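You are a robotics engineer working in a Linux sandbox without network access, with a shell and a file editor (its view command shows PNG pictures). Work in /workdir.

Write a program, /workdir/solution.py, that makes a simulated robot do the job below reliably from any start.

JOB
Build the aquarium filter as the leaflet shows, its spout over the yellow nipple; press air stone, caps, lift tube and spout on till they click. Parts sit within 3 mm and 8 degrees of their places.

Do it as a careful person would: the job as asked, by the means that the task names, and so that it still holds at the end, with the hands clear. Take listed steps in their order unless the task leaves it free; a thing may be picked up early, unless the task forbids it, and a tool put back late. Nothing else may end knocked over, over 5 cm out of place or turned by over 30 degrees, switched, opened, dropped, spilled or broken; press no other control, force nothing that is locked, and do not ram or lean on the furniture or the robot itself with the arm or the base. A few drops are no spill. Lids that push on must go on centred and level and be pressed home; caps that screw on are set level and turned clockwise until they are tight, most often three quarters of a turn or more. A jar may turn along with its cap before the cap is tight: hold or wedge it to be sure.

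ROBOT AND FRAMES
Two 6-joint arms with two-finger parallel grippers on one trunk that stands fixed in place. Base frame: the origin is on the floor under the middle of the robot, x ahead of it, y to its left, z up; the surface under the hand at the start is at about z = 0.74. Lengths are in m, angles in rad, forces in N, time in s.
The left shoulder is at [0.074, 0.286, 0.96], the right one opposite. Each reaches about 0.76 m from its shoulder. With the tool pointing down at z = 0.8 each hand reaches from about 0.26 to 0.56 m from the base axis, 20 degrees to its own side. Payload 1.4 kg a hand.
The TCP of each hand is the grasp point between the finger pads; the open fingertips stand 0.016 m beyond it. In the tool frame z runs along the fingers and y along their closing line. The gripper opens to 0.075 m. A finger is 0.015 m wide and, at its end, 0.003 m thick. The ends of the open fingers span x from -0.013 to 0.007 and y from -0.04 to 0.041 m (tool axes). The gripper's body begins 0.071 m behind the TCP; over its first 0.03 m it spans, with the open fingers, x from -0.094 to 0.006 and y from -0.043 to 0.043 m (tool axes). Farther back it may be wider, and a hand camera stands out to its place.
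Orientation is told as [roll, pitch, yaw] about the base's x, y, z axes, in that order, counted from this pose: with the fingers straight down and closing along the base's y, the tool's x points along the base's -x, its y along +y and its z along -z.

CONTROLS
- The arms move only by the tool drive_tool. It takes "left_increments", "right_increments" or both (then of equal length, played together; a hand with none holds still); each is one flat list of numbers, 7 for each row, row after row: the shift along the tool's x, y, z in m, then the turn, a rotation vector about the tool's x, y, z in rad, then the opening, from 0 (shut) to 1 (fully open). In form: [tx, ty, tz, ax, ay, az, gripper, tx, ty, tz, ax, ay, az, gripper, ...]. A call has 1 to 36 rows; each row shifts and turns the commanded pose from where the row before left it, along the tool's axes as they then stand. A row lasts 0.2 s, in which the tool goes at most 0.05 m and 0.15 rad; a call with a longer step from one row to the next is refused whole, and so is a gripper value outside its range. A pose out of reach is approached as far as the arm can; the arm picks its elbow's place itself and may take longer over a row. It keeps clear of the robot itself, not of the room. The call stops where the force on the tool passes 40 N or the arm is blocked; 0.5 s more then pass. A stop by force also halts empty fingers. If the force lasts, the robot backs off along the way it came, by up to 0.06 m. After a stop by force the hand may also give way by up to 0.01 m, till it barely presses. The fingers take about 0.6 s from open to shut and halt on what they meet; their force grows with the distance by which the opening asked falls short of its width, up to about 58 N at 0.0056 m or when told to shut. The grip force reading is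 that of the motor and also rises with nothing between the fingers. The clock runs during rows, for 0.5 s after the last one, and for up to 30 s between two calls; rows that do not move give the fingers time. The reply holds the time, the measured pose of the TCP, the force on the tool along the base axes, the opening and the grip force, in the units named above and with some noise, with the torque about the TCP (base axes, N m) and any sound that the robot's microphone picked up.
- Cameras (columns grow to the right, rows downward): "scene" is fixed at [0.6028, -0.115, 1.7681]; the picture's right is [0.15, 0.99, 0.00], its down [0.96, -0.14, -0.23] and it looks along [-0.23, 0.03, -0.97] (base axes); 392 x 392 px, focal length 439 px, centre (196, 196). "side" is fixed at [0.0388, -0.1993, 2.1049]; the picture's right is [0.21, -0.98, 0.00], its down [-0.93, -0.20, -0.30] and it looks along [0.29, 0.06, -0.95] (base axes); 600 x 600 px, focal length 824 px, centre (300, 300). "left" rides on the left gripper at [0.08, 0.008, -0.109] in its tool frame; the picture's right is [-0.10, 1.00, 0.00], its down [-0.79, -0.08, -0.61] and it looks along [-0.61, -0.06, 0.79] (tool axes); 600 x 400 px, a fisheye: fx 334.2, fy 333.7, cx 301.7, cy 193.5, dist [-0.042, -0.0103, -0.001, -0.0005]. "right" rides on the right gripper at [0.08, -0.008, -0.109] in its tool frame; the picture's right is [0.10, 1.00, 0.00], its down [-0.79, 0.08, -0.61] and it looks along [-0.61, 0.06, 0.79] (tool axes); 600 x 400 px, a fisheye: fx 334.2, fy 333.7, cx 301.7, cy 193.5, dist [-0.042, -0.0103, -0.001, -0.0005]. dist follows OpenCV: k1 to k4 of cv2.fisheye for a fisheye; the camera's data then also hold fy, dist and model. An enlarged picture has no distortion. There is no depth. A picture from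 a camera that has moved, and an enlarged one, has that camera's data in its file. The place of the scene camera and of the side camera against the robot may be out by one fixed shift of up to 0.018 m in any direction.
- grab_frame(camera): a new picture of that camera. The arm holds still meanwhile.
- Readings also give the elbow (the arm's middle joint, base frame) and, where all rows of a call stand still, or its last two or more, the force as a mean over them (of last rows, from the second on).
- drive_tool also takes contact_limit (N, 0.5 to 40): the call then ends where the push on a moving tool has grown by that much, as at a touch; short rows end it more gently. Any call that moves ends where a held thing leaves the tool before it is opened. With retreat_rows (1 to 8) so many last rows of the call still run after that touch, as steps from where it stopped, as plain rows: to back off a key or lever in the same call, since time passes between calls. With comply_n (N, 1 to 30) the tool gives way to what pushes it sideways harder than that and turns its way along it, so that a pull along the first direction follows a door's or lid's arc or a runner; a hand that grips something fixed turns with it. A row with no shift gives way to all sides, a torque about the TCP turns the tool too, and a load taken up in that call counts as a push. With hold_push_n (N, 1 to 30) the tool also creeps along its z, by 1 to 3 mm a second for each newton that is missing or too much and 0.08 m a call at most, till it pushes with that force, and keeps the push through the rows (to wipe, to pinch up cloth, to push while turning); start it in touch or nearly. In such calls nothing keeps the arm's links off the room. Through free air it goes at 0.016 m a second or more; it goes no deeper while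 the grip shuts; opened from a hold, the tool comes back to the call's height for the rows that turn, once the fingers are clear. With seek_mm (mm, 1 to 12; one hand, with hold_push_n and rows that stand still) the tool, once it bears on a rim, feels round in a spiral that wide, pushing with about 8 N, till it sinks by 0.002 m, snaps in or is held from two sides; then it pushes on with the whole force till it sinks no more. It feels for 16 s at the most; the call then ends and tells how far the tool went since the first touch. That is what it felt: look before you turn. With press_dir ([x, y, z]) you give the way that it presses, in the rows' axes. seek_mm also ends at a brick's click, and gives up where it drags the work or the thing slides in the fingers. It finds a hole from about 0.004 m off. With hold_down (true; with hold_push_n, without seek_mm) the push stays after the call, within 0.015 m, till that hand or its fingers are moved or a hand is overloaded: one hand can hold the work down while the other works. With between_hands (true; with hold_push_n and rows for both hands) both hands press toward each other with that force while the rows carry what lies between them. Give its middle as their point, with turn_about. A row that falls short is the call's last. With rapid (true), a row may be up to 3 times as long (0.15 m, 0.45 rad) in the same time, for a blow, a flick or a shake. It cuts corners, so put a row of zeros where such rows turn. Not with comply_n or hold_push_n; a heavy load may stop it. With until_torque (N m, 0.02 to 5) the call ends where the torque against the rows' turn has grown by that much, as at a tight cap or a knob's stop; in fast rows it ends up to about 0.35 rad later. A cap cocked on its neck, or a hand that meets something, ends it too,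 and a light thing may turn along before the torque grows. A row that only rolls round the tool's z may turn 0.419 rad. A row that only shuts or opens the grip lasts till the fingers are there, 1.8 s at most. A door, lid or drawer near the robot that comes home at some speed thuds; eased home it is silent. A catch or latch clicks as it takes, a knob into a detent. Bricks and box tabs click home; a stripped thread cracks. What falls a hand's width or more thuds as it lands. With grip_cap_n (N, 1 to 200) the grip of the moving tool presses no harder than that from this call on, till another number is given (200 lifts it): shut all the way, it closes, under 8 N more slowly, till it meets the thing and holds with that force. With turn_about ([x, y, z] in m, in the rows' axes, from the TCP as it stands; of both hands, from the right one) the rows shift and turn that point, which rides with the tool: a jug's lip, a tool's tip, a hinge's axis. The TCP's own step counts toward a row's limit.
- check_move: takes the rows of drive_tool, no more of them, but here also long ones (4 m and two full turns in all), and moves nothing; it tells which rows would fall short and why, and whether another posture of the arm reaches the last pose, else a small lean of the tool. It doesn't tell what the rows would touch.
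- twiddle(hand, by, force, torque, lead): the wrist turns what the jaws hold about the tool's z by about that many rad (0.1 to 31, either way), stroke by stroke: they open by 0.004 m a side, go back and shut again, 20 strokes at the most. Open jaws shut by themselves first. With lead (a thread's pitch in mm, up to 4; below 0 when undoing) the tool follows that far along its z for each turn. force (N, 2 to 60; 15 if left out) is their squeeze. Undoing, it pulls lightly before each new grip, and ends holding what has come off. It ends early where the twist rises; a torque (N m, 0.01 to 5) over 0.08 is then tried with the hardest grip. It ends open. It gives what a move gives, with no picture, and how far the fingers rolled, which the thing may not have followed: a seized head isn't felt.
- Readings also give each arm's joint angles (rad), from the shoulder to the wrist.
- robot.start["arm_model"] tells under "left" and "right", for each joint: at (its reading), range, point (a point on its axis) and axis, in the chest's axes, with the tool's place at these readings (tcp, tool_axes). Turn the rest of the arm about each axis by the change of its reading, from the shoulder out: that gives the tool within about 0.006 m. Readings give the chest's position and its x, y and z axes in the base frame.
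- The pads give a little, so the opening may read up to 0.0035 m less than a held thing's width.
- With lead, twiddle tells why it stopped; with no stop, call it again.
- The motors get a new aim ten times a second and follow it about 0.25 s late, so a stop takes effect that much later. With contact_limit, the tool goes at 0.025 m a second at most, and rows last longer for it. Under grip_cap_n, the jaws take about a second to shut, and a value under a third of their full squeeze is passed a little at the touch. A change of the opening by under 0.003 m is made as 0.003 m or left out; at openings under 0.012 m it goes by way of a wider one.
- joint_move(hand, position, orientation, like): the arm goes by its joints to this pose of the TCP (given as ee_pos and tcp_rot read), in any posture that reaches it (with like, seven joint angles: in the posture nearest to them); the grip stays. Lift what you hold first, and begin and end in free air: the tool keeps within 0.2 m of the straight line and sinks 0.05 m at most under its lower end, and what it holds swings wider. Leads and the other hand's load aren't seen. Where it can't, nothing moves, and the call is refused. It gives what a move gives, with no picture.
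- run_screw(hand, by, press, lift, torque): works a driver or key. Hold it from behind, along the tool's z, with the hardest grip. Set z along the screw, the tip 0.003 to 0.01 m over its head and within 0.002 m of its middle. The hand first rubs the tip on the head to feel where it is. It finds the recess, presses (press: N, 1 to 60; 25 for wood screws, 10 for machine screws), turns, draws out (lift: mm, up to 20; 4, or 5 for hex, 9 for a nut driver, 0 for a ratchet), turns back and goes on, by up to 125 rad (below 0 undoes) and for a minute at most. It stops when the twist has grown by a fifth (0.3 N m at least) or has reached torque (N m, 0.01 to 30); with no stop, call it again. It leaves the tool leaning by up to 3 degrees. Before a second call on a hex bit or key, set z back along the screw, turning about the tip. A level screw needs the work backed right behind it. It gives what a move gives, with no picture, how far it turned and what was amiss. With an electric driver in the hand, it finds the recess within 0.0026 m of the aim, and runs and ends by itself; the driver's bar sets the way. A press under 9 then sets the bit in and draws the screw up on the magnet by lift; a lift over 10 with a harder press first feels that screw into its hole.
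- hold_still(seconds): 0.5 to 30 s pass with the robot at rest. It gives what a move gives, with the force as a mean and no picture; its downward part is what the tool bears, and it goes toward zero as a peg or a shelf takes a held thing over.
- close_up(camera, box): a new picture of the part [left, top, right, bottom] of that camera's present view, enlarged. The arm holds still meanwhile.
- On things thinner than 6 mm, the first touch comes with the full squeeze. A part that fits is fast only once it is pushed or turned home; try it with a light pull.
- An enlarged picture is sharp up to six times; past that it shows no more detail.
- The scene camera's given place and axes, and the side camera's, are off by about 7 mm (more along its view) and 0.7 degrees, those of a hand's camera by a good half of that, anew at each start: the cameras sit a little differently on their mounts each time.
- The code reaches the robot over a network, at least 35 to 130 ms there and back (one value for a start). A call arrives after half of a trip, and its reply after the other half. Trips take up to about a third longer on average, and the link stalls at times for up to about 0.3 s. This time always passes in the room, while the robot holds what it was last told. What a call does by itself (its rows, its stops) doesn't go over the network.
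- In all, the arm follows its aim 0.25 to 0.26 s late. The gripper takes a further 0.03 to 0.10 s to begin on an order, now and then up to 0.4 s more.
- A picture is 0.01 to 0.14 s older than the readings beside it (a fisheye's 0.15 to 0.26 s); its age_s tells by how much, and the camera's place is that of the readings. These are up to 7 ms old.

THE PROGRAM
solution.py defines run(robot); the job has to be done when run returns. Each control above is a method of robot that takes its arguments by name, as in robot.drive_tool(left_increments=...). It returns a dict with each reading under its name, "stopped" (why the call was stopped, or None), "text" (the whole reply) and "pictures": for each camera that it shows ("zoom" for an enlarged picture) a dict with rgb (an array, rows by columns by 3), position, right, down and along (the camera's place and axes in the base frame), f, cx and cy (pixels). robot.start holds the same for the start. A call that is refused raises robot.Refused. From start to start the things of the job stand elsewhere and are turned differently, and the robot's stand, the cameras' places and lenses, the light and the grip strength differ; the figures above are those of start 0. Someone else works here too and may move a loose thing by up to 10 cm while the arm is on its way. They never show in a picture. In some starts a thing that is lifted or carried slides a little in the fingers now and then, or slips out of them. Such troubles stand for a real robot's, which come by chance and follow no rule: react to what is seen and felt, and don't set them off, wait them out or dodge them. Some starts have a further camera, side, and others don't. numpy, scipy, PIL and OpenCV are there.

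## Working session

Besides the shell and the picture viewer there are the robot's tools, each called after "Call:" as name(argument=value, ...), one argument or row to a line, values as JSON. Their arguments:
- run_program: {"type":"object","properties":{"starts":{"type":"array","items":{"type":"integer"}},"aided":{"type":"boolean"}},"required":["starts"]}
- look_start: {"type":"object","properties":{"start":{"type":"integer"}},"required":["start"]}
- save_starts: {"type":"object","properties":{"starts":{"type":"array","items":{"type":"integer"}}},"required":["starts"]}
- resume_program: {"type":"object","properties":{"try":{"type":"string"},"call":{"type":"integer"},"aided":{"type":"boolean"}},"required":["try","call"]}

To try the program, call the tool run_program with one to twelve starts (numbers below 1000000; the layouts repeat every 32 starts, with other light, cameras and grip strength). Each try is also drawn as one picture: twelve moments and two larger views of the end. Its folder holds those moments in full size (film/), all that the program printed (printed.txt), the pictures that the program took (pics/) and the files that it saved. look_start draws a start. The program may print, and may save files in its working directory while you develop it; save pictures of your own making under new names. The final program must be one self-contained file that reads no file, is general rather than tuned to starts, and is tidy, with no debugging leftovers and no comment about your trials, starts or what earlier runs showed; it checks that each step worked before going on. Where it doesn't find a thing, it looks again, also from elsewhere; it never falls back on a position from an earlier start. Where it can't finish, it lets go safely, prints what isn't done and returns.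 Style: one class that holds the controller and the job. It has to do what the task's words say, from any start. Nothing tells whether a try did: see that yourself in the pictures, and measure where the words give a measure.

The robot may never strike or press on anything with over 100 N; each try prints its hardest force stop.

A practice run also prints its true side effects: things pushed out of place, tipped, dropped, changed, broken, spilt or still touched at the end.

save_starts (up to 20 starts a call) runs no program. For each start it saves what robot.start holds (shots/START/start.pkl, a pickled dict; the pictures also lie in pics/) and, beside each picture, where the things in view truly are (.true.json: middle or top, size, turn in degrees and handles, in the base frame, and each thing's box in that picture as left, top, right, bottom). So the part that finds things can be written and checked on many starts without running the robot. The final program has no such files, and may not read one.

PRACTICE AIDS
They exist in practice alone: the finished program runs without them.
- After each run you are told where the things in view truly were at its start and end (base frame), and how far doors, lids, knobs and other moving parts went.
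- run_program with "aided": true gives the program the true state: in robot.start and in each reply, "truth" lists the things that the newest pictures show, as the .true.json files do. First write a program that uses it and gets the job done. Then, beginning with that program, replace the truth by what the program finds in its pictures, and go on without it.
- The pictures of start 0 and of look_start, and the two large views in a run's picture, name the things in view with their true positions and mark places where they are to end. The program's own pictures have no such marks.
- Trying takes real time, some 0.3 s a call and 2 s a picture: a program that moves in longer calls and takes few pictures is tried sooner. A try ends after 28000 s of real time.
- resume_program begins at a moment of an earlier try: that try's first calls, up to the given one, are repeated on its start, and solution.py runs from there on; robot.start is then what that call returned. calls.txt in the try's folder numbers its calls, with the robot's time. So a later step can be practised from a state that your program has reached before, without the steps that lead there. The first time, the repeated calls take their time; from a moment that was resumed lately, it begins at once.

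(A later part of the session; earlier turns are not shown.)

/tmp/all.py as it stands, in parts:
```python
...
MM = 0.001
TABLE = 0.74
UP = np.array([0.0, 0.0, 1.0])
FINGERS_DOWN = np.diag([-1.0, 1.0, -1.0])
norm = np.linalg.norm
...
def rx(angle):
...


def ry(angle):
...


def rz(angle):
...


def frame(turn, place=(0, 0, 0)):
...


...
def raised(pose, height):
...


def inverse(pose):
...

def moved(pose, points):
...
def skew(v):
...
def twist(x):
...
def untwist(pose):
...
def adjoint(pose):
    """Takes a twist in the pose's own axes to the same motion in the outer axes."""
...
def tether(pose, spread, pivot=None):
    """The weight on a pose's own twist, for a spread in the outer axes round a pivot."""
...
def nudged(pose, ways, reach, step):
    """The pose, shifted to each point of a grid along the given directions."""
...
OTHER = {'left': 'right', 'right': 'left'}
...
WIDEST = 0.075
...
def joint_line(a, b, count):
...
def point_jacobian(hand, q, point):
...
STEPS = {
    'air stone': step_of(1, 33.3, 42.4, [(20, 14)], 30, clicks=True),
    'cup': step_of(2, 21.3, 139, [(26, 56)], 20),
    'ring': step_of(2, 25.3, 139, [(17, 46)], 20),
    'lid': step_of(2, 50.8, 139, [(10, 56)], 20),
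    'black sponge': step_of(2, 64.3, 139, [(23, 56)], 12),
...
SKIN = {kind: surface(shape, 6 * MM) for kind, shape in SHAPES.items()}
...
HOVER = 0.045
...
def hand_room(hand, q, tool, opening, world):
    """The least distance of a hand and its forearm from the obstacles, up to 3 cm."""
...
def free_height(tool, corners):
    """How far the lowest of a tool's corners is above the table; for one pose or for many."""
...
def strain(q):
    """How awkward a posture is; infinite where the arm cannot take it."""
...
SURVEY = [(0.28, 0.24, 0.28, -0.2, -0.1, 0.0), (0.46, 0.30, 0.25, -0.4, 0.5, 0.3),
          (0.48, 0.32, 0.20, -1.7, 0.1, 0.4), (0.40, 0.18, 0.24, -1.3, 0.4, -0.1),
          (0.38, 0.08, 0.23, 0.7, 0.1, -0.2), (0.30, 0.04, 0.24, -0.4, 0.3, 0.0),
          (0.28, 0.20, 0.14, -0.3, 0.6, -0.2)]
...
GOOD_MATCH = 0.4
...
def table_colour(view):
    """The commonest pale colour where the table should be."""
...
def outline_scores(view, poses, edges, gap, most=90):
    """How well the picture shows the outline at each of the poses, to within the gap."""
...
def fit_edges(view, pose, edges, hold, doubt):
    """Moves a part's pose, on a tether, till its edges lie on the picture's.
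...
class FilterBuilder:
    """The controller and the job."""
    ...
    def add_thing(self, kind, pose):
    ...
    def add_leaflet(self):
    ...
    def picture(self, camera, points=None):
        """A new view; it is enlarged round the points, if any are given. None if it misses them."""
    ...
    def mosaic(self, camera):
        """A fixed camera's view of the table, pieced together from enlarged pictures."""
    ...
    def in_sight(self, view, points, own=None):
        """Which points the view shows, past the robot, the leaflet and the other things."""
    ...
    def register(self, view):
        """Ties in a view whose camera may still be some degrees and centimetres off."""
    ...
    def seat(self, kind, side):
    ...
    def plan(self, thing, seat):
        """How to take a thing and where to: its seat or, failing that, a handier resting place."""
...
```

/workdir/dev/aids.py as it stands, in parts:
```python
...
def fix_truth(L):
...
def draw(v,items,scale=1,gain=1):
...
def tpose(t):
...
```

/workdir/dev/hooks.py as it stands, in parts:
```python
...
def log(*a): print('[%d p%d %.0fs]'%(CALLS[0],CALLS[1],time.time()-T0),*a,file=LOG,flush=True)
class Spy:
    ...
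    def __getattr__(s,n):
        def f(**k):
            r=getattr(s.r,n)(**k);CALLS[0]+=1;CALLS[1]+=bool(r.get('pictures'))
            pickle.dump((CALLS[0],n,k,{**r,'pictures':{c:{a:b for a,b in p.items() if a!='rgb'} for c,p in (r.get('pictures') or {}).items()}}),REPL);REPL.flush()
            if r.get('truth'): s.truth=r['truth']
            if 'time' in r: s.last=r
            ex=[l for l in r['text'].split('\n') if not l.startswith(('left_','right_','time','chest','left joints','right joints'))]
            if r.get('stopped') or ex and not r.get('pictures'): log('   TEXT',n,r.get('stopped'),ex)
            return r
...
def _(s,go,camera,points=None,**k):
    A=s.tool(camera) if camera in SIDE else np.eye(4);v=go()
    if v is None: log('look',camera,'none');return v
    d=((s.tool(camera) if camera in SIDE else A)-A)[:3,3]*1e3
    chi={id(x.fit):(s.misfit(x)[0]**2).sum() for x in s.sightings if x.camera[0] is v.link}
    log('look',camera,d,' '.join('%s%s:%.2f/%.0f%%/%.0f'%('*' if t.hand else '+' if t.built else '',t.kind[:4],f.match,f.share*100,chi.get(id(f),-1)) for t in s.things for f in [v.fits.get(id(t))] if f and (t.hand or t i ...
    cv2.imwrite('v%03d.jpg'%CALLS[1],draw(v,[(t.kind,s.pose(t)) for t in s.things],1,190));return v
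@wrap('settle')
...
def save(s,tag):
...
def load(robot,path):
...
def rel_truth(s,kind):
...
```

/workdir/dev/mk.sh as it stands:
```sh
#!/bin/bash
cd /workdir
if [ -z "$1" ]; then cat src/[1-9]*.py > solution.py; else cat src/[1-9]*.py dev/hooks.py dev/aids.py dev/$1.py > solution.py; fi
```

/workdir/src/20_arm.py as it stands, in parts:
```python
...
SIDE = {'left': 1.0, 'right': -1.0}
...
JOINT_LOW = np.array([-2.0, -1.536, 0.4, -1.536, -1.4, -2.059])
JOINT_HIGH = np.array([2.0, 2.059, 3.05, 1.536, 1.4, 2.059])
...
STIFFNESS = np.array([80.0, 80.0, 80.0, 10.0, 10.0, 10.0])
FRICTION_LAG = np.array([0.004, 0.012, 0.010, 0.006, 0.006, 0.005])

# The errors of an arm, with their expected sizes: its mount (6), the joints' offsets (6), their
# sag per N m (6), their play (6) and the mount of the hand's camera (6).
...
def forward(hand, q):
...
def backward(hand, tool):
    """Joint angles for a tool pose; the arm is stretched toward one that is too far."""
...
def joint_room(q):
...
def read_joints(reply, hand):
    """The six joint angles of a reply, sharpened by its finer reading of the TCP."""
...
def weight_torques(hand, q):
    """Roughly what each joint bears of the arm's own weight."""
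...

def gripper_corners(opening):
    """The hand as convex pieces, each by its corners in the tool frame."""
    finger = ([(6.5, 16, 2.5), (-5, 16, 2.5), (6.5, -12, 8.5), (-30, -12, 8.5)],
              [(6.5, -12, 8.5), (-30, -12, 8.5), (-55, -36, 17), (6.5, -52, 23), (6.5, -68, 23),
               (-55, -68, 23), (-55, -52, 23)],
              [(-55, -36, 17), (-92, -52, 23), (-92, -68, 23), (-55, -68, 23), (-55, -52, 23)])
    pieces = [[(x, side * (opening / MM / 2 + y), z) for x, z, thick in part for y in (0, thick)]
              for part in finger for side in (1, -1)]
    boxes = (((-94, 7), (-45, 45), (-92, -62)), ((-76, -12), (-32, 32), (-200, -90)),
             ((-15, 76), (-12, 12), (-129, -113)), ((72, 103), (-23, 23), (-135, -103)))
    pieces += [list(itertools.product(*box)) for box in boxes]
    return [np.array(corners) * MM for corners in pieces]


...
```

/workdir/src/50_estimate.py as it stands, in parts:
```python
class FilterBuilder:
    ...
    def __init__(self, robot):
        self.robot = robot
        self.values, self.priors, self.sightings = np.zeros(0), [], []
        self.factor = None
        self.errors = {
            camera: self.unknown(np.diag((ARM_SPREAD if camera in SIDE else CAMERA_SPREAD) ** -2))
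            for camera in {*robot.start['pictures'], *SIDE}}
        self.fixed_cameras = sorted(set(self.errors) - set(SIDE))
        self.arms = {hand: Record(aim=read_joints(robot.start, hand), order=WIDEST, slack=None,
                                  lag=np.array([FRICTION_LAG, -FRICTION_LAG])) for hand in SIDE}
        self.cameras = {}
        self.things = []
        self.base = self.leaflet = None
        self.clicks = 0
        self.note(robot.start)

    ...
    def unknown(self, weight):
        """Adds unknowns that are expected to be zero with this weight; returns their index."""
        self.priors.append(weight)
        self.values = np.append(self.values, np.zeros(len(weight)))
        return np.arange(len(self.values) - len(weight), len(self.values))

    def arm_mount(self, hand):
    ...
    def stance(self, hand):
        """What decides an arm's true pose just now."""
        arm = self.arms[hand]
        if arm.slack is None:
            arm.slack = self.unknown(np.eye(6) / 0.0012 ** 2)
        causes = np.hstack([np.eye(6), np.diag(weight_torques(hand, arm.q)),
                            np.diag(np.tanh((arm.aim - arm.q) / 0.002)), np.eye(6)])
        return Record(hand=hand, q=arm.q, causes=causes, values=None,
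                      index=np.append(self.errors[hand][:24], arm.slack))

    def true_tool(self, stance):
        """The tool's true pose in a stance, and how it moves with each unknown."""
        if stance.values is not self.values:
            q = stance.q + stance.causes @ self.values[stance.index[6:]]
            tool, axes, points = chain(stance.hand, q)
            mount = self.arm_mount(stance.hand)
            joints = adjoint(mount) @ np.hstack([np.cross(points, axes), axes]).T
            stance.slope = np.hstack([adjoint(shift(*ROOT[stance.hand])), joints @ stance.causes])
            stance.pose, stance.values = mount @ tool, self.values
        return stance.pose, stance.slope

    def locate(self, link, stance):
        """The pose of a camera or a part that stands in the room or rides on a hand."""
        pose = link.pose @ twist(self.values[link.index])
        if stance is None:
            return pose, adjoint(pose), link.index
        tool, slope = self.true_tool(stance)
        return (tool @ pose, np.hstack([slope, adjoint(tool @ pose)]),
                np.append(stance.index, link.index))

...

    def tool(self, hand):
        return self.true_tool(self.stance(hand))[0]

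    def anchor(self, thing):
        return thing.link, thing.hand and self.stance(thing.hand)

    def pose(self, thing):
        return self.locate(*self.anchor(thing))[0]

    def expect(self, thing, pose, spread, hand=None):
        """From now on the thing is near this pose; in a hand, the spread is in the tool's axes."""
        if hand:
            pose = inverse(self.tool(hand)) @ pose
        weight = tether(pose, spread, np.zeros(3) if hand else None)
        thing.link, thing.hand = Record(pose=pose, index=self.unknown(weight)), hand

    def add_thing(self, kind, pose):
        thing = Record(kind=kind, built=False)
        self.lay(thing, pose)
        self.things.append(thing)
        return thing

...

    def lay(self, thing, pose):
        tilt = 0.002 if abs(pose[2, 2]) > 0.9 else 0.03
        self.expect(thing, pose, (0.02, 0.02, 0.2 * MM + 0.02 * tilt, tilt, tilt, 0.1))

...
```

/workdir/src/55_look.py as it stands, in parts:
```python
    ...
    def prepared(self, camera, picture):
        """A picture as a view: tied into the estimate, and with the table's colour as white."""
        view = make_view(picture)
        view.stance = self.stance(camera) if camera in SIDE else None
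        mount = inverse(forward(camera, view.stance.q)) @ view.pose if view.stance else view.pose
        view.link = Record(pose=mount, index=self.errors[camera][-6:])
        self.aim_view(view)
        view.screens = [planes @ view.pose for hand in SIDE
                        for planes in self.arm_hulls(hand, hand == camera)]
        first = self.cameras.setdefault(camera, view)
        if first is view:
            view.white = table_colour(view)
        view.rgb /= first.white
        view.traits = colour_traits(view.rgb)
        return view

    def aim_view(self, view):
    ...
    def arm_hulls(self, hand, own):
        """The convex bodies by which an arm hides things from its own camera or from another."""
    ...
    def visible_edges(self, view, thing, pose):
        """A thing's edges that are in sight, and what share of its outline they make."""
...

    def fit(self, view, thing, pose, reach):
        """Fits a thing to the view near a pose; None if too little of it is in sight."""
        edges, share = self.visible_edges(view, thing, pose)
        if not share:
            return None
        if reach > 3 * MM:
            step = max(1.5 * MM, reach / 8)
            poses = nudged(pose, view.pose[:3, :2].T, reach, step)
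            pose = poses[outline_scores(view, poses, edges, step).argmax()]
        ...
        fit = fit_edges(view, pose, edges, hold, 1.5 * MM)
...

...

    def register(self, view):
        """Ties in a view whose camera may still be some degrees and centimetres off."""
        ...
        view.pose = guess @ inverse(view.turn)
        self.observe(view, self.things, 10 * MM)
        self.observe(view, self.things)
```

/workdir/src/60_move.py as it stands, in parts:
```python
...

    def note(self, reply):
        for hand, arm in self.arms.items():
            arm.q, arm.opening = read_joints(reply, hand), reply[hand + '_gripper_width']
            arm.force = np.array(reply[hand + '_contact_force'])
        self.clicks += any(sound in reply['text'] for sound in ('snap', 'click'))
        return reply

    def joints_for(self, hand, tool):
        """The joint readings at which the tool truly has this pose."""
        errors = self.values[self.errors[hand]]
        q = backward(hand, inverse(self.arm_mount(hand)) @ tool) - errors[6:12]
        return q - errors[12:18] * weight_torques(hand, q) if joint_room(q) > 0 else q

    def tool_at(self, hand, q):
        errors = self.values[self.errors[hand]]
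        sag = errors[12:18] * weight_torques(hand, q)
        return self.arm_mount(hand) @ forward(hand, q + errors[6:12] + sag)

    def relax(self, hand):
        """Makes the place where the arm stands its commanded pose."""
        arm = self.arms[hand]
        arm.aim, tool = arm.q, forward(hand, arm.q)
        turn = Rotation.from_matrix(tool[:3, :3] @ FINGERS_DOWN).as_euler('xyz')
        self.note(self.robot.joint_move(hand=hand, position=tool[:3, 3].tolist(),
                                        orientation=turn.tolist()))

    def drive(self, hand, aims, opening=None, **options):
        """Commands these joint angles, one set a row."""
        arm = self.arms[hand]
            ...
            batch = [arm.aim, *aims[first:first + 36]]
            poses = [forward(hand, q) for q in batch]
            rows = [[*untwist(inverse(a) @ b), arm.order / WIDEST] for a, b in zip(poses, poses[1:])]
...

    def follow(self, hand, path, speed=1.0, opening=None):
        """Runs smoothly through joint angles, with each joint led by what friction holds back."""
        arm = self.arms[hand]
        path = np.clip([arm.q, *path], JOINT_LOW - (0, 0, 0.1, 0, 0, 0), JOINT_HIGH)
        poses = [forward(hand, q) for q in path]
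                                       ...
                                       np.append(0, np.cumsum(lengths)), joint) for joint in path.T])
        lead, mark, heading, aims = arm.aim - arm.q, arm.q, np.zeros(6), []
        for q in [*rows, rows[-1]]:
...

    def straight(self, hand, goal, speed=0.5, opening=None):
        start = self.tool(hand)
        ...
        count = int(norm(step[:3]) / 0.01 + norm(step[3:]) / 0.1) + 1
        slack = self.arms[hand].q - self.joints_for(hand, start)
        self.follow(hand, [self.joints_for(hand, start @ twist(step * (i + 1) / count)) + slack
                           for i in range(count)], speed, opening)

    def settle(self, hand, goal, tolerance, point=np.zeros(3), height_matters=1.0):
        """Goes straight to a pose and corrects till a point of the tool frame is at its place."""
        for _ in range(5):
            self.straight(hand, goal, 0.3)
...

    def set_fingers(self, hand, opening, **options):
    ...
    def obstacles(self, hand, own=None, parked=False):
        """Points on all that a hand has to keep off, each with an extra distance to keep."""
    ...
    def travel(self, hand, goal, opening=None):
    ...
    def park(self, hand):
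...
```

```bash
cd /workdir && python3 - <<'E'
def sub(f,a,b):
    s=open(f).read();assert s.count(a)==1,(f,a,s.count(a));open(f,'w').write(s.replace(a,b))
def between(f,a,b,new):
    s=open(f).read();i=s.index(a);j=s.index(b,i) if b else len(s);open(f,'w').write(s[:i]+new+s[j:])
open('dev/ed.py','w').write('''def sub(f,a,b):
    s=open(f).read();assert s.count(a)==1,(f,a,s.count(a));open(f,'w').write(s.replace(a,b))
def between(f,a,b,new):
    s=open(f).read();i=s.index(a);j=s.index(b,i) if b else len(s);open(f,'w').write(s[:i]+new+s[j:])
''')
between('src/20_arm.py','# The errors of an arm','CAMERA_SPREAD','''# The errors of an arm, with their spreads: its mount, then for each joint the offset, the sag per
# N m, the play and the change as the elbow straightens, and last the mount of the hand's camera.
ARM_SPREAD = np.array([0.012] * 3 + [0.015] * 3 + [0.03] * 3 + [0.06] * 3 + [0.0005] * 3
                      + [0.003] * 3 + [0.0006] * 6 + [0.02, 0.06, 0.1, 0.04, 0.005, 0.005]
                      + [0.003] * 3 + [0.005] * 3)
SAG = np.array([1.7, 1.0, 0.8, 5.5, 5.5, 5.5]) / 1000
PLAY = np.array([2.6, 2.6, 2.6, 1.8, 2.1, 1.9]) / 1000
USUAL_ERRORS = np.concatenate([np.zeros(6), SAG, PLAY, np.zeros(6)])
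''')
sub('src/20_arm.py','def gripper_corners','''def error_causes(hand, q, heading=0.0, push=0.0):
    """How far each joint is off its reading for one unit of each of the joints' errors."""
    torques = weight_torques(hand, q) - heading * FRICTION_LAG * STIFFNESS / 2 - push
    return np.hstack([np.eye(6), np.diag(torques), np.diag(np.tanh(torques / 0.06)),
                      np.eye(6) * min(max(1 - q[2], 0), 0.5)])


def gripper_corners''')
f='src/50_estimate.py'
between(f,'        self.values, self.priors','        self.errors =','''        self.values, self.sightings = np.zeros(0), []
        self.prior = self.posterior = Record(values=self.values, weight=np.zeros((0, 0)))
''')
sub(f,'''slack=None,
''','''slack=None,
                                  heading=np.zeros(6), push=0.0,
''')
between(f,'        self.priors.append','        return np.arange','''        zeros = np.zeros(len(weight))
        self.values = np.append(self.values, zeros)
        self.prior, self.posterior = (
            Record(values=np.append(known.values, zeros), weight=block_diag(known.weight, weight),
                   factor=None) for known in (self.prior, self.posterior))
''')
between(f,'        causes = np.hstack','            tool, axes, points','''        causes = error_causes(hand, arm.q, arm.heading, arm.push)
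        return Record(hand=hand, q=arm.q + causes @ USUAL_ERRORS, values=None,
                      causes=np.hstack([causes, np.eye(6)]),
                      index=np.append(self.errors[hand][:30], arm.slack))

    def true_tool(self, stance):
        """The tool's true pose in a stance, and how it moves with each unknown."""
        if stance.values is not self.values:
            q = stance.q + stance.causes @ self.values[stance.index[6:]]
''')
sub(f,"np.eye(6) / 0.0012 ** 2","np.eye(6) / (0.0012 + 0.01 * max(1 - arm.q[2], 0)) ** 2")
sub(f,"return stance.pose, stance.slope","return stance.pose, stance.slope, stance.index")
between(f,'    def locate','    def tool(self','''    def locate(self, link, carrier=None):
        """The pose of a camera or a part: in the room, on a hand in some stance, or on the base."""
        pose = link.pose @ twist(self.values[link.index])
        if carrier is None:
            return pose, adjoint(pose), link.index
        outer, slope, index = (self.true_tool if hasattr(carrier, 'hand') else self.locate)(carrier)
        return outer @ pose, np.hstack([slope, adjoint(outer @ pose)]), np.append(index, link.index)

    def relation(self, camera, part):
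        """A part's pose in a camera's frame, and its own twist for each unknown that bears on it."""
        camera, camera_slope, camera_index = self.locate(*camera)
        part, part_slope, part_index = self.locate(*part)
        slope = adjoint(inverse(part)) @ np.hstack([part_slope, -camera_slope])
        return inverse(camera) @ part, slope, np.append(part_index, camera_index)

    def misfit(self, sighting):
        seen, slope, index = self.relation(sighting.camera, sighting.part)
        fit = sighting.fit
        return fit.want - fit.gain @ untwist(inverse(fit.seen) @ seen), fit.gain @ slope, index

    def uncertainty(self, view, thing):
        """The covariance of a thing's own twist, as seen from a view."""
        _, slope, index = self.relation((view.link, view.stance), self.anchor(thing))
        known = self.posterior
        known.factor = known.factor or cho_factor(known.weight, check_finite=False)
        slopes = np.zeros((len(self.values), 6))
        np.add.at(slopes, index, slope.T)
        return slopes.T @ cho_solve(known.factor, slopes, check_finite=False)

    def solve(self, tolerances=(1e4, 300, 40, 15)):
        """Brings all unknowns into line with all sightings, discounting those that disagree."""
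        for tolerance in tolerances:
            normal = self.prior.weight.copy()
            right = normal @ (self.prior.values - self.values)
            for sighting in self.sightings:
                miss, slope, index = self.misfit(sighting)
                weight = 1 / (1 + miss @ miss / tolerance)
                np.add.at(normal, np.ix_(index, index), weight * slope.T @ slope)
                np.add.at(right, index, weight * slope.T @ miss)
            factor = cho_factor(normal, check_finite=False)
            self.values = self.values + cho_solve(factor, right, check_finite=False)
            self.posterior = Record(values=self.values, weight=normal, factor=factor)

    def sum_up(self):
        """Folds the sightings so far into the prior, which keeps the solving quick."""
        self.prior, self.sightings = self.posterior, []

''')
between(f,'    def anchor','    def add_thing','''    def anchor(self, thing):
        if thing.hand:
            return thing.link, self.stance(thing.hand)
        return thing.link, self.base.link if thing.built else None

    def pose(self, thing):
        return self.locate(*self.anchor(thing))[0]

    def expect(self, thing, pose, spread, hand=None, built=False):
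        """From now on the thing is near this pose; in a hand, the spread is in the tool's axes."""
        if hand or built:
            pose = inverse(self.tool(hand) if hand else self.pose(self.base)) @ pose
        weight = tether(pose, spread, np.zeros(3) if hand else None)
        thing.link = Record(pose=pose, index=self.unknown(weight))
        thing.hand, thing.built = hand, built

''')
sub(f,"Record(kind=kind, built=False)","Record(kind=kind)")
sub(f,'''    def lay(self, thing, pose):
''','''    def lay(self, thing, pose, doubt=0.02):
''')
sub(f,"(0.02, 0.02, 0.2 * MM + 0.02 * tilt, tilt, tilt, 0.1))","(doubt, doubt, 0.2 * MM + 0.02 * tilt, tilt, tilt, 8 * doubt))")
f='src/55_look.py'
between(f,'        view.stance = self','        view.rgb /=','''        view.stance = self.stance(camera) if camera in SIDE else None
        first = self.cameras.setdefault(camera, view)
        if first is view:
            view.white = table_colour(view)
            view.mount = view.pose
            if camera in SIDE:
                view.mount = inverse(forward(camera, self.arms[camera].q)) @ view.pose
        view.link = Record(pose=first.mount, index=self.errors[camera][-6:])
        self.aim_view(view)
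        view.screens = [planes @ view.pose for hand in SIDE
                        for planes in self.arm_hulls(hand, hand == camera)]
''')
between(f,'    def fit(self','    def register','''    def fit(self, view, thing, pose, covariance):
        """Fits a thing to the view near a pose; None if too little of it is in sight."""
        edges, share = self.visible_edges(view, thing, pose)
        if share < 0.3 and edges['outline'].sum() < 70:
            return None
        covariance = 4 * covariance + np.diag([0.5 * MM] * 3 + [0.004] * 3) ** 2
        across = (view.pose[:3, :2].T @ pose[:3, :3]
                  @ np.hstack([np.eye(3), -skew(edges['at'].mean(0))]))
        doubt = min(np.sqrt(np.trace(across @ covariance @ across.T)), 0.016)
        if doubt > 3.5 * MM:
            step = max(1.2 * MM, doubt / 8)
            poses = nudged(pose, view.pose[:3, :2].T, doubt, step)
            scores = outline_scores(view, poses, edges, step)
            offset = (poses[scores.argmax()] - pose)[:3, 3] @ view.pose[:3, :2]
            pose = pose @ twist(covariance @ across.T
                                @ np.linalg.solve(across @ covariance @ across.T, offset))
        leash = tether(np.eye(4), [5 * MM] * 3 + [0.06] * 3, edges['at'].mean(0))
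        fit = fit_edges(view, pose, edges, np.linalg.inv(covariance) + leash, min(doubt, 1.5 * MM))
        fit.share = share
        return fit

    def observe(self, view, things):
        """Measures the things in a view and updates the estimate; the view keeps the fits."""
        if any(old.camera[0] is view.link for old in self.sightings):
            self.sightings = [old for old in self.sightings if old.camera[0] is not view.link]
        view.fits, fresh = {}, []
        for thing in things:
            fit = self.fit(view, thing, self.pose(thing), self.uncertainty(view, thing))
            if fit:
                view.fits[id(thing)] = fit
                fresh.append(Record(camera=(view.link, view.stance), part=self.anchor(thing), fit=fit))
        self.sightings += [sighting for sighting in fresh if sighting.fit.match > GOOD_MATCH]
        self.solve()
        self.aim_view(view)
        for sighting in fresh:
            sighting.fit.strain = norm(self.misfit(sighting)[0]) ** 2

''')
sub(f,'''        if any(old.camera[0] is view.link for old in self.sightings):
            self.sightings''','''        self.sightings''')
sub(f,"        self.observe(view, self.things, 10 * MM)\n","        self.observe(view, self.things)\n")
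f='src/60_move.py'
between(f,'    def note','    def relax','''    def note(self, reply):
        for hand, arm in self.arms.items():
            arm.q, arm.opening = read_joints(reply, hand), reply[hand + '_gripper_width']
            arm.force = np.array(reply[hand + '_contact_force'])
        self.clicks += any(sound in reply['text'] for sound in ('snap', 'click'))
        return reply

    def joint_errors(self, hand, q, heading=0.0):
        return error_causes(hand, q, heading) @ (USUAL_ERRORS + self.values[self.errors[hand][6:30]])

    def joints_for(self, hand, tool):
        """The joint readings at which the tool truly has this pose."""
        true = backward(hand, inverse(self.arm_mount(hand)) @ tool)
        q = true - self.values[self.errors[hand][6:12]]
        return true - self.joint_errors(hand, q) if joint_room(q) > 0 else q

    def tool_at(self, hand, q):
        return self.arm_mount(hand) @ forward(hand, q + self.joint_errors(hand, q))

    def play(self, hand, q, heading):
        """How far the links trail the motors after a move with this heading."""
        return self.joint_errors(hand, q) - self.joint_errors(hand, q, heading)

    def posture(self, hand):
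        arm = self.arms[hand]
        return arm.q - self.play(hand, arm.q, arm.heading)

''')
between(f,"        path = np.clip([arm.q","        poses = [forward","        path = np.clip([self.posture(hand), *path], JOINT_LOW - (0, 0, 0.1, 0, 0, 0), JOINT_HIGH)\n")
between(f,"        lead, mark, heading","    def straight",'''        lead, last, heading, aims = arm.aim - arm.q, path[0], arm.heading, []
        for q in [*rows, rows[-1]]:
            turning = abs(q - last) > 0.0008
            heading, last = np.where(turning, np.sign(q - last), heading), np.where(turning, q, last)
            change = np.where(last == path[0], np.clip(lead, *arm.lag[::-1]),
                              np.where(heading > 0, *arm.lag)) - lead
            lead = lead + change / max(1, abs(change).sum() / 0.035)
            aims.append(q + self.play(hand, q, heading) + lead)
        before, arm.push = arm.q, 0.0
        self.drive(hand, aims, opening)
        far = np.ptp(path, axis=0) > 0.02
        went = np.where(abs(arm.q - before) > 0.0005, arm.q - before, 0)
        arm.heading = np.where(far, heading, np.clip(arm.heading + went / PLAY, -1, 1))
        for lag, sign in zip(arm.lag, (1, -1)):
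            ran = (heading == sign) & (last != path[0])
            felt = sign * np.clip(sign * (arm.aim - arm.q), -FRICTION_LAG, 3 * FRICTION_LAG)
            lag[ran] += 0.5 * (felt - lag)[ran]

''')
sub(f,"slack = self.arms[hand].q - self","slack = self.posture(hand) - self")
sub(f,"for _ in range(5):","for _ in range(8):")
E
sed -n '/def look/,/return view/p' src/70_work.py
```

```text
    def look(self, camera, points=None):
        view = self.picture(camera, points)
        if view:
            view.fits = dict(zip(map(id, self.things), self.observe(view, self.things, 5 * MM)))
        return view
```

```bash
cd /workdir && cat > src/70_work.py <<'E'
    # ------------------------------------------------------------ looking from here and there

    def skin(self, thing):
        return moved(self.pose(thing), SKIN[thing.kind])

    def look(self, camera, points=None):
        view = self.picture(camera, points) or self.picture(camera)
        self.observe(view, self.things)
        return view

    def survey(self, hand):
        """Looks over the table from several postures, which teaches the arm's errors."""
        side, middle, views = SIDE[hand], self.pose(self.base)[1, 3] / 2, []
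        for x, y, z, heading, tilt, lean in SURVEY:
            turn = rz(side * heading) @ ry(-tilt) @ rx(side * lean) @ FINGERS_DOWN
            q = self.joints_for(hand, frame(turn, (x, middle + side * y, TABLE + z)))
            self.travel(hand, np.clip(q, JOINT_LOW + 0.1, JOINT_HIGH - 0.1), WIDEST)
            views.append(self.picture(hand))
            self.register(views[-1])
        self.park(hand)
        return views

    def face(self, hand, points, own=None, apart=()):
        """Brings a hand's camera to where it sees most of the points, and not as these eyes do."""
        whole, world, middle = self.cameras[hand], self.obstacles(hand), points.mean(0)
        points = points[::len(points) // 40 + 1]
        hulls, corners = self.arm_hulls(OTHER[hand], False), np.vstack(gripper_corners(WIDEST))
        best = np.inf, self.arms[hand].q
        for heading, dip, distance in itertools.product(
                np.radians(np.arange(-140, 141, 20)), (0.4, 0.7, 1.0, 1.3), (0.22, 0.3, 0.4)):
            turn = rz(heading) @ ry(dip - 0.91) @ FINGERS_DOWN
            tool = frame(turn, middle - turn @ moved(whole.mount, distance * UP))
            q, pose = self.joints_for(hand, tool), tool @ whole.mount
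            cost = strain(q) + 3 * distance + 0.5 * dip + sum(
                (pose[:3, 2] @ (middle - eye) / norm(middle - eye)) ** 4 for eye in apart)
            if (cost < best[0] and free_height(tool, corners) > 0.05
                    and moved(tool, corners)[:, 0].min() > 0.15
                    and hand_room(hand, q, tool, WIDEST, world) > 0.029):
                view = Record(**{**vars(whole), 'pose': pose,
                                 'screens': [planes @ pose for planes in hulls]})
                cost += 3 * (1 - self.in_sight(view, points, own).mean())
                best = min(best, (cost, q), key=lambda choice: choice[0])
        self.travel(hand, best[1], WIDEST)

    # ------------------------------------------------------------ handling

    def take(self, thing, way):
        hand, step = way.hand, STEPS[thing.kind]
        self.park(OTHER[hand])
        self.travel(hand, self.joints_for(hand, raised(way.tool, HOVER)), way.grip.gape)
        self.look(hand)
        self.straight(hand, raised(self.pose(thing) @ way.hold, 0.015))
        self.look(hand, self.skin(thing))
        self.settle(hand, raised(self.pose(thing) @ way.hold, 0.005), 2 * MM)
        self.settle(hand, self.pose(thing) @ way.hold, MM)
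        self.set_fingers(hand, 0, grip_cap_n=step.squeeze)
        off = untwist(inverse(self.tool(hand)) @ self.pose(thing) @ way.hold) * (1, 0, 1, 0, 1, 0)
        self.expect(thing, self.tool(hand) @ twist(off) @ inverse(way.hold),
                    (MM, 0.4 * MM, MM, 0.015, 0.02, 0.015), hand)
        self.straight(hand, raised(self.tool(hand), HOVER))
        self.measure_hold(thing, hand)

    def measure_hold(self, thing, camera, more=np.zeros((0, 3))):
        """Looks how a thing sits in the fingers, where it may have slid."""
        view = self.look(camera, np.vstack([self.skin(thing), more]))
        for slide in (2 * MM, 6 * MM):
            if id(thing) in view.fits and not confirms(view, thing):
                self.expect(thing, self.pose(thing), (slide, 0.5 * MM, slide, 0.02, 30 * slide, 0.02),
                            thing.hand)
                self.observe(view, self.things)
        return view

    def tool_to_put(self, thing, pose):
        """The tool's pose that brings the thing in it to a pose, with the least spin."""
        now = self.pose(thing)
        if thing.kind != 'spout':
            turn = pose[:3, :3].T @ now[:3, :3]
            pose = pose @ frame(rz(np.arctan2(turn[1, 0] - turn[0, 1], turn[0, 0] + turn[1, 1])))
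        return pose @ inverse(now) @ self.tool(thing.hand)

    def bring(self, thing, pose, tolerance):
        foot = (inverse(self.tool(thing.hand)) @ self.pose(thing))[:3, 3]
        return self.settle(thing.hand, self.tool_to_put(thing, pose), tolerance, foot, 0.3)

    def put_down(self, thing, way, rest):
        hand = thing.hand
        self.travel(hand, self.joints_for(hand, raised(way.tool, HOVER)))
        self.look(hand)
        self.bring(thing, raised(rest, 0.006), 3 * MM)
        self.straight(hand, self.tool_to_put(thing, raised(rest, -MM)), free=False)
        pose = self.pose(thing)
        self.set_fingers(hand, way.grip.gape)
        self.lay(thing, frame(rest[:3, :3], (*pose[:2, 3], rest[2, 3])), 5 * MM)
        self.straight(hand, raised(self.tool(hand), HOVER))
        self.look(hand)

    def lean(self, hand, point, force, rows=3):
        """Pushes a point of the hand straight down with this force, and not at all sideways."""
        arm, mount = self.arms[hand], self.arm_mount(hand)
        slope = point_jacobian(hand, arm.q + self.joint_errors(hand, arm.q),
                               moved(inverse(mount), point))
        arm.push = -force * mount[2, :3] @ slope
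        aim = arm.q + arm.push / STIFFNESS
        self.drive(hand, joint_line(arm.aim, aim, max(rows, int(abs(aim - arm.aim).sum() / 0.09) + 1)))


E
python3 - <<'E'
exec(open('/workdir/dev/ed.py').read())
f='src/60_move.py'
sub(f,"def follow(self, hand, path, speed=1.0, opening=None):","def follow(self, hand, path, speed=1.0, opening=None, free=True):")
sub(f,"ran = (heading == sign) & (last != path[0])","ran = (heading == sign) & (last != path[0]) & free")
sub(f,"def straight(self, hand, goal, speed=0.5, opening=None):","def straight(self, hand, goal, speed=0.5, free=True):")
sub(f,"for i in range(count)], speed, opening)","for i in range(count)], speed, free=free)")
s=open('src/40_vision.py').read()
open('src/40_vision.py','w').write(s+'''def confirms(view, thing):
    """Whether a view shows the thing just where the estimate has it."""
    fit = view.fits.get(id(thing))
    return bool(fit) and fit.match > GOOD_MATCH and fit.strain < 40


''')
between('dev/hooks.py',"    chi={id","    cv2.imwrite","""    log('look',camera,d,' '.join('%s%s:%.2f/%.0f%%/%.0f'%('*' if t.hand else '+' if t.built else '',t.kind[:4],f.match,f.share*100,f.strain) for t in s.things for f in [v.fits.get(id(t))] if f and (t.hand or t is s.base or f.match<.5 or f.strain>25 or points is not None and not t.built)))
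""")
sub('dev/hooks.py',"        def f(**k):\n","        def f(**k):\n")
sub('dev/hooks.py',"{**r,'pictures'","{**r,'truth':None,'pictures'")
E
cat > dev/x1.py <<'E'
RESUME=None
def run(robot):
    robot=Spy(robot)
    if RESUME: B=load(robot,RESUME)
    else:
        B=FilterBuilder(robot)
        for t in fix_truth(robot.start['truth']):
            k,T=tpose(t)
            if k=='air stone': T[2,3]=.747
            th=B.add_thing(k,T)
            if k=='base': B.base=th;B.add_leaflet()
        for h in SIDE: B.relax(h)
        for h in SIDE: B.park(h)
        for c in B.fixed_cameras: v=B.mosaic(c);B.register(v);cv2.imwrite('mosaic_%s.jpg'%c,draw(v,[(t.kind,B.pose(t)) for t in B.things],1,190))
        for h in SIDE: B.survey(h);log(h,B.values[B.errors[h]]*1e3)
    for k,side in [(k,s) for k,step in STEPS.items() for s in ((1,-1) if step.count==2 else (0,))][sum(t.built for t in B.things):]:
            step=STEPS[k];B.sum_up();save(B,k[:4].strip()+str(side))
            th=max([t for t in B.things if t.kind==k and not t.built],key=lambda t:B.pose(t)[1,3]*side)
            while True:
                m=B.plan(th,B.seat(k,side));log('PLAN',k,m.cost,m.take.hand,m.rest is not None,'tilts',np.degrees(np.arccos([-m.take.tool[2,2],-m.leave.tool[2,2]])),getattr(m.leave,'fall',0));B.take(th,m.take);log('width',B.arms[m.take.hand].opening)
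                if m.rest is None: break
                B.put_down(th,m.leave,m.rest)
            h=th.hand;w=m.leave;up=step.entry-step.seat;arm=B.arms[h]
            at=lambda z:raised(B.seat(k,side),z)
            Z=lambda:(inverse(at(0))@B.pose(th))[2,3]
            def rep(tag): log('   ',tag,(inverse(at(0))@B.pose(th))[:3,3]*1e3,'tilt',np.degrees(B.pose(th)[:2,2]),'F',arm.force,'w %.4f'%arm.opening)
            B.travel(h,B.joints_for(h,raised(w.tool,up+.015)));B.look(h);rep('hover')
            B.bring(th,at(up+.008),1.5*MM)
            zone=moved(at(up-.025),SKIN[k][SKIN[k][:,2]<.04])
            v=B.measure_hold(th,h,zone);rep('own')
            if step.clicks:
                B.face(OTHER[h],zone+.02*UP,th,[v.pose[:3,3]]);B.look(OTHER[h]);B.measure_hold(th,OTHER[h],zone);rep('other')
            B.bring(th,at(up+.003),.5*MM if step.clicks else MM);rep('aligned')
            if step.clicks: log(rel_truth(B,k))
            while Z()>w.fall+1.5*MM:
                z=Z();goal=max(z-(.005 if z>up-.008 else .02),w.fall-MM)
                B.straight(h,B.tool_to_put(th,at(goal)),.3,False);rep('to %.0f'%(goal*1e3))
                if z-Z()<.3*(z-goal): break
            if step.clicks:
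                B.look(OTHER[h],B.skin(th));B.set_fingers(h,0,grip_cap_n=200);n=B.clicks
                for F in(2,4,7,10,13,16,19,22,25,28):
                    B.lean(h,B.pose(th)[:3,3],F);rep('press %d'%F)
                    if B.clicks>n or abs(arm.aim-arm.q)[3:].max()*(F+3)/F>.34: break
                B.lean(h,B.pose(th)[:3,3],0);rep('relaxed')
            B.set_fingers(h,w.grip.gape);B.lay(B.base,B.pose(B.base),MM);B.expect(th,at(0),(MM,MM,3*MM,.02,.02,.05),built=True)
            B.straight(h,raised(B.tool(h),.03));B.look(h);rep('placed');log(rel_truth(B,k))
    for h in SIDE: B.park(h)
E
dev/mk.sh x1
```

```text
(no output)
```

Call:
run_program(
  starts=[0],
  aided=true,
)

```text
start 0: the program ran to its end; ended at 1028 s after 650 calls; force stops 0; side effects: none; picture: runs/012_start0/film.png
truly, at the start (base frame, m): green media cup middle [0.549, 0.071, 0.758], turned -92.0 degrees; ceramic filter ring middle [0.341, 0.164, 0.752], turned 55.0 degrees; green cup lid middle [0.599, 0.232, 0.747], turned -97.0 degrees; coarse black sponge middle [0.383, -0.101, 0.757], turned -92.0 degrees; fine blue sponge middle [0.465, 0.075, 0.752], turned -55.0 degrees; green media cup middle [0.36, -0.417, 0.758], turned -64.0 degrees; ceramic filter ring middle [0.593, -0.179, 0.752], turned -88.0 degrees; green cup lid middle [0.27, 0.076, 0.747], turned -74.0 degrees; coarse black sponge middle [0.315, -0.214, 0.757], turned 158.0 degrees; fine blue sponge middle [0.333, -0.306, 0.752], turned -83.0 degrees; black end cap middle [0.36, 0.028, 0.748], turned -26.0 degrees; black end cap middle [0.584, -0.241, 0.748], turned -56.0 degrees; blue air stone middle [0.405, -0.324, 0.747], turned 0.0 degrees; clear lift tube middle [0.49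, -0.309, 0.755], turned -75.0 degrees; green outlet spout middle [0.575, -0.345, 0.755], turned 158.0 degrees; weighted filter base middle [0.48, -0.11, 0.81], turned -90.0 degrees
truly, at the end (base frame, m): green media cup middle [0.479, -0.048, 0.78], turned -119.0 degrees; ceramic filter ring middle [0.479, -0.047, 0.778], turned 26.0 degrees; green cup lid middle [0.48, -0.046, 0.799], turned -120.0 degrees; coarse black sponge middle [0.569, 0.042, 0.768], turned 112.0 degrees; fine blue sponge middle [0.547, -0.079, 0.752], turned 155.0 degrees; green media cup middle [0.471, -0.166, 0.78], turned -56.0 degrees; ceramic filter ring middle [0.471, -0.167, 0.778], turned -105.0 degrees; green cup lid middle [0.471, -0.167, 0.799], turned -126.0 degrees; coarse black sponge middle [0.473, -0.107, 0.792], turned 160.0 degrees; fine blue sponge middle [0.633, -0.105, 0.768], turned 61.0 degrees; black end cap middle [0.479, -0.047, 0.876], turned -40.0 degrees; black end cap middle [0.471, -0.167, 0.876], turned -38.0 degrees; blue air stone middle [0.474, -0.107, 0.79], turned 164.0 degrees; clear lift tube middle [0.363, -0.144, 0.766], turned 117.0 degrees; green outlet spout middle [0.597, -0.01, 0.755], turned 93.0 degrees; lavender soap middle [0.35, 0.405, 0.75], turned -86.0 degrees
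```

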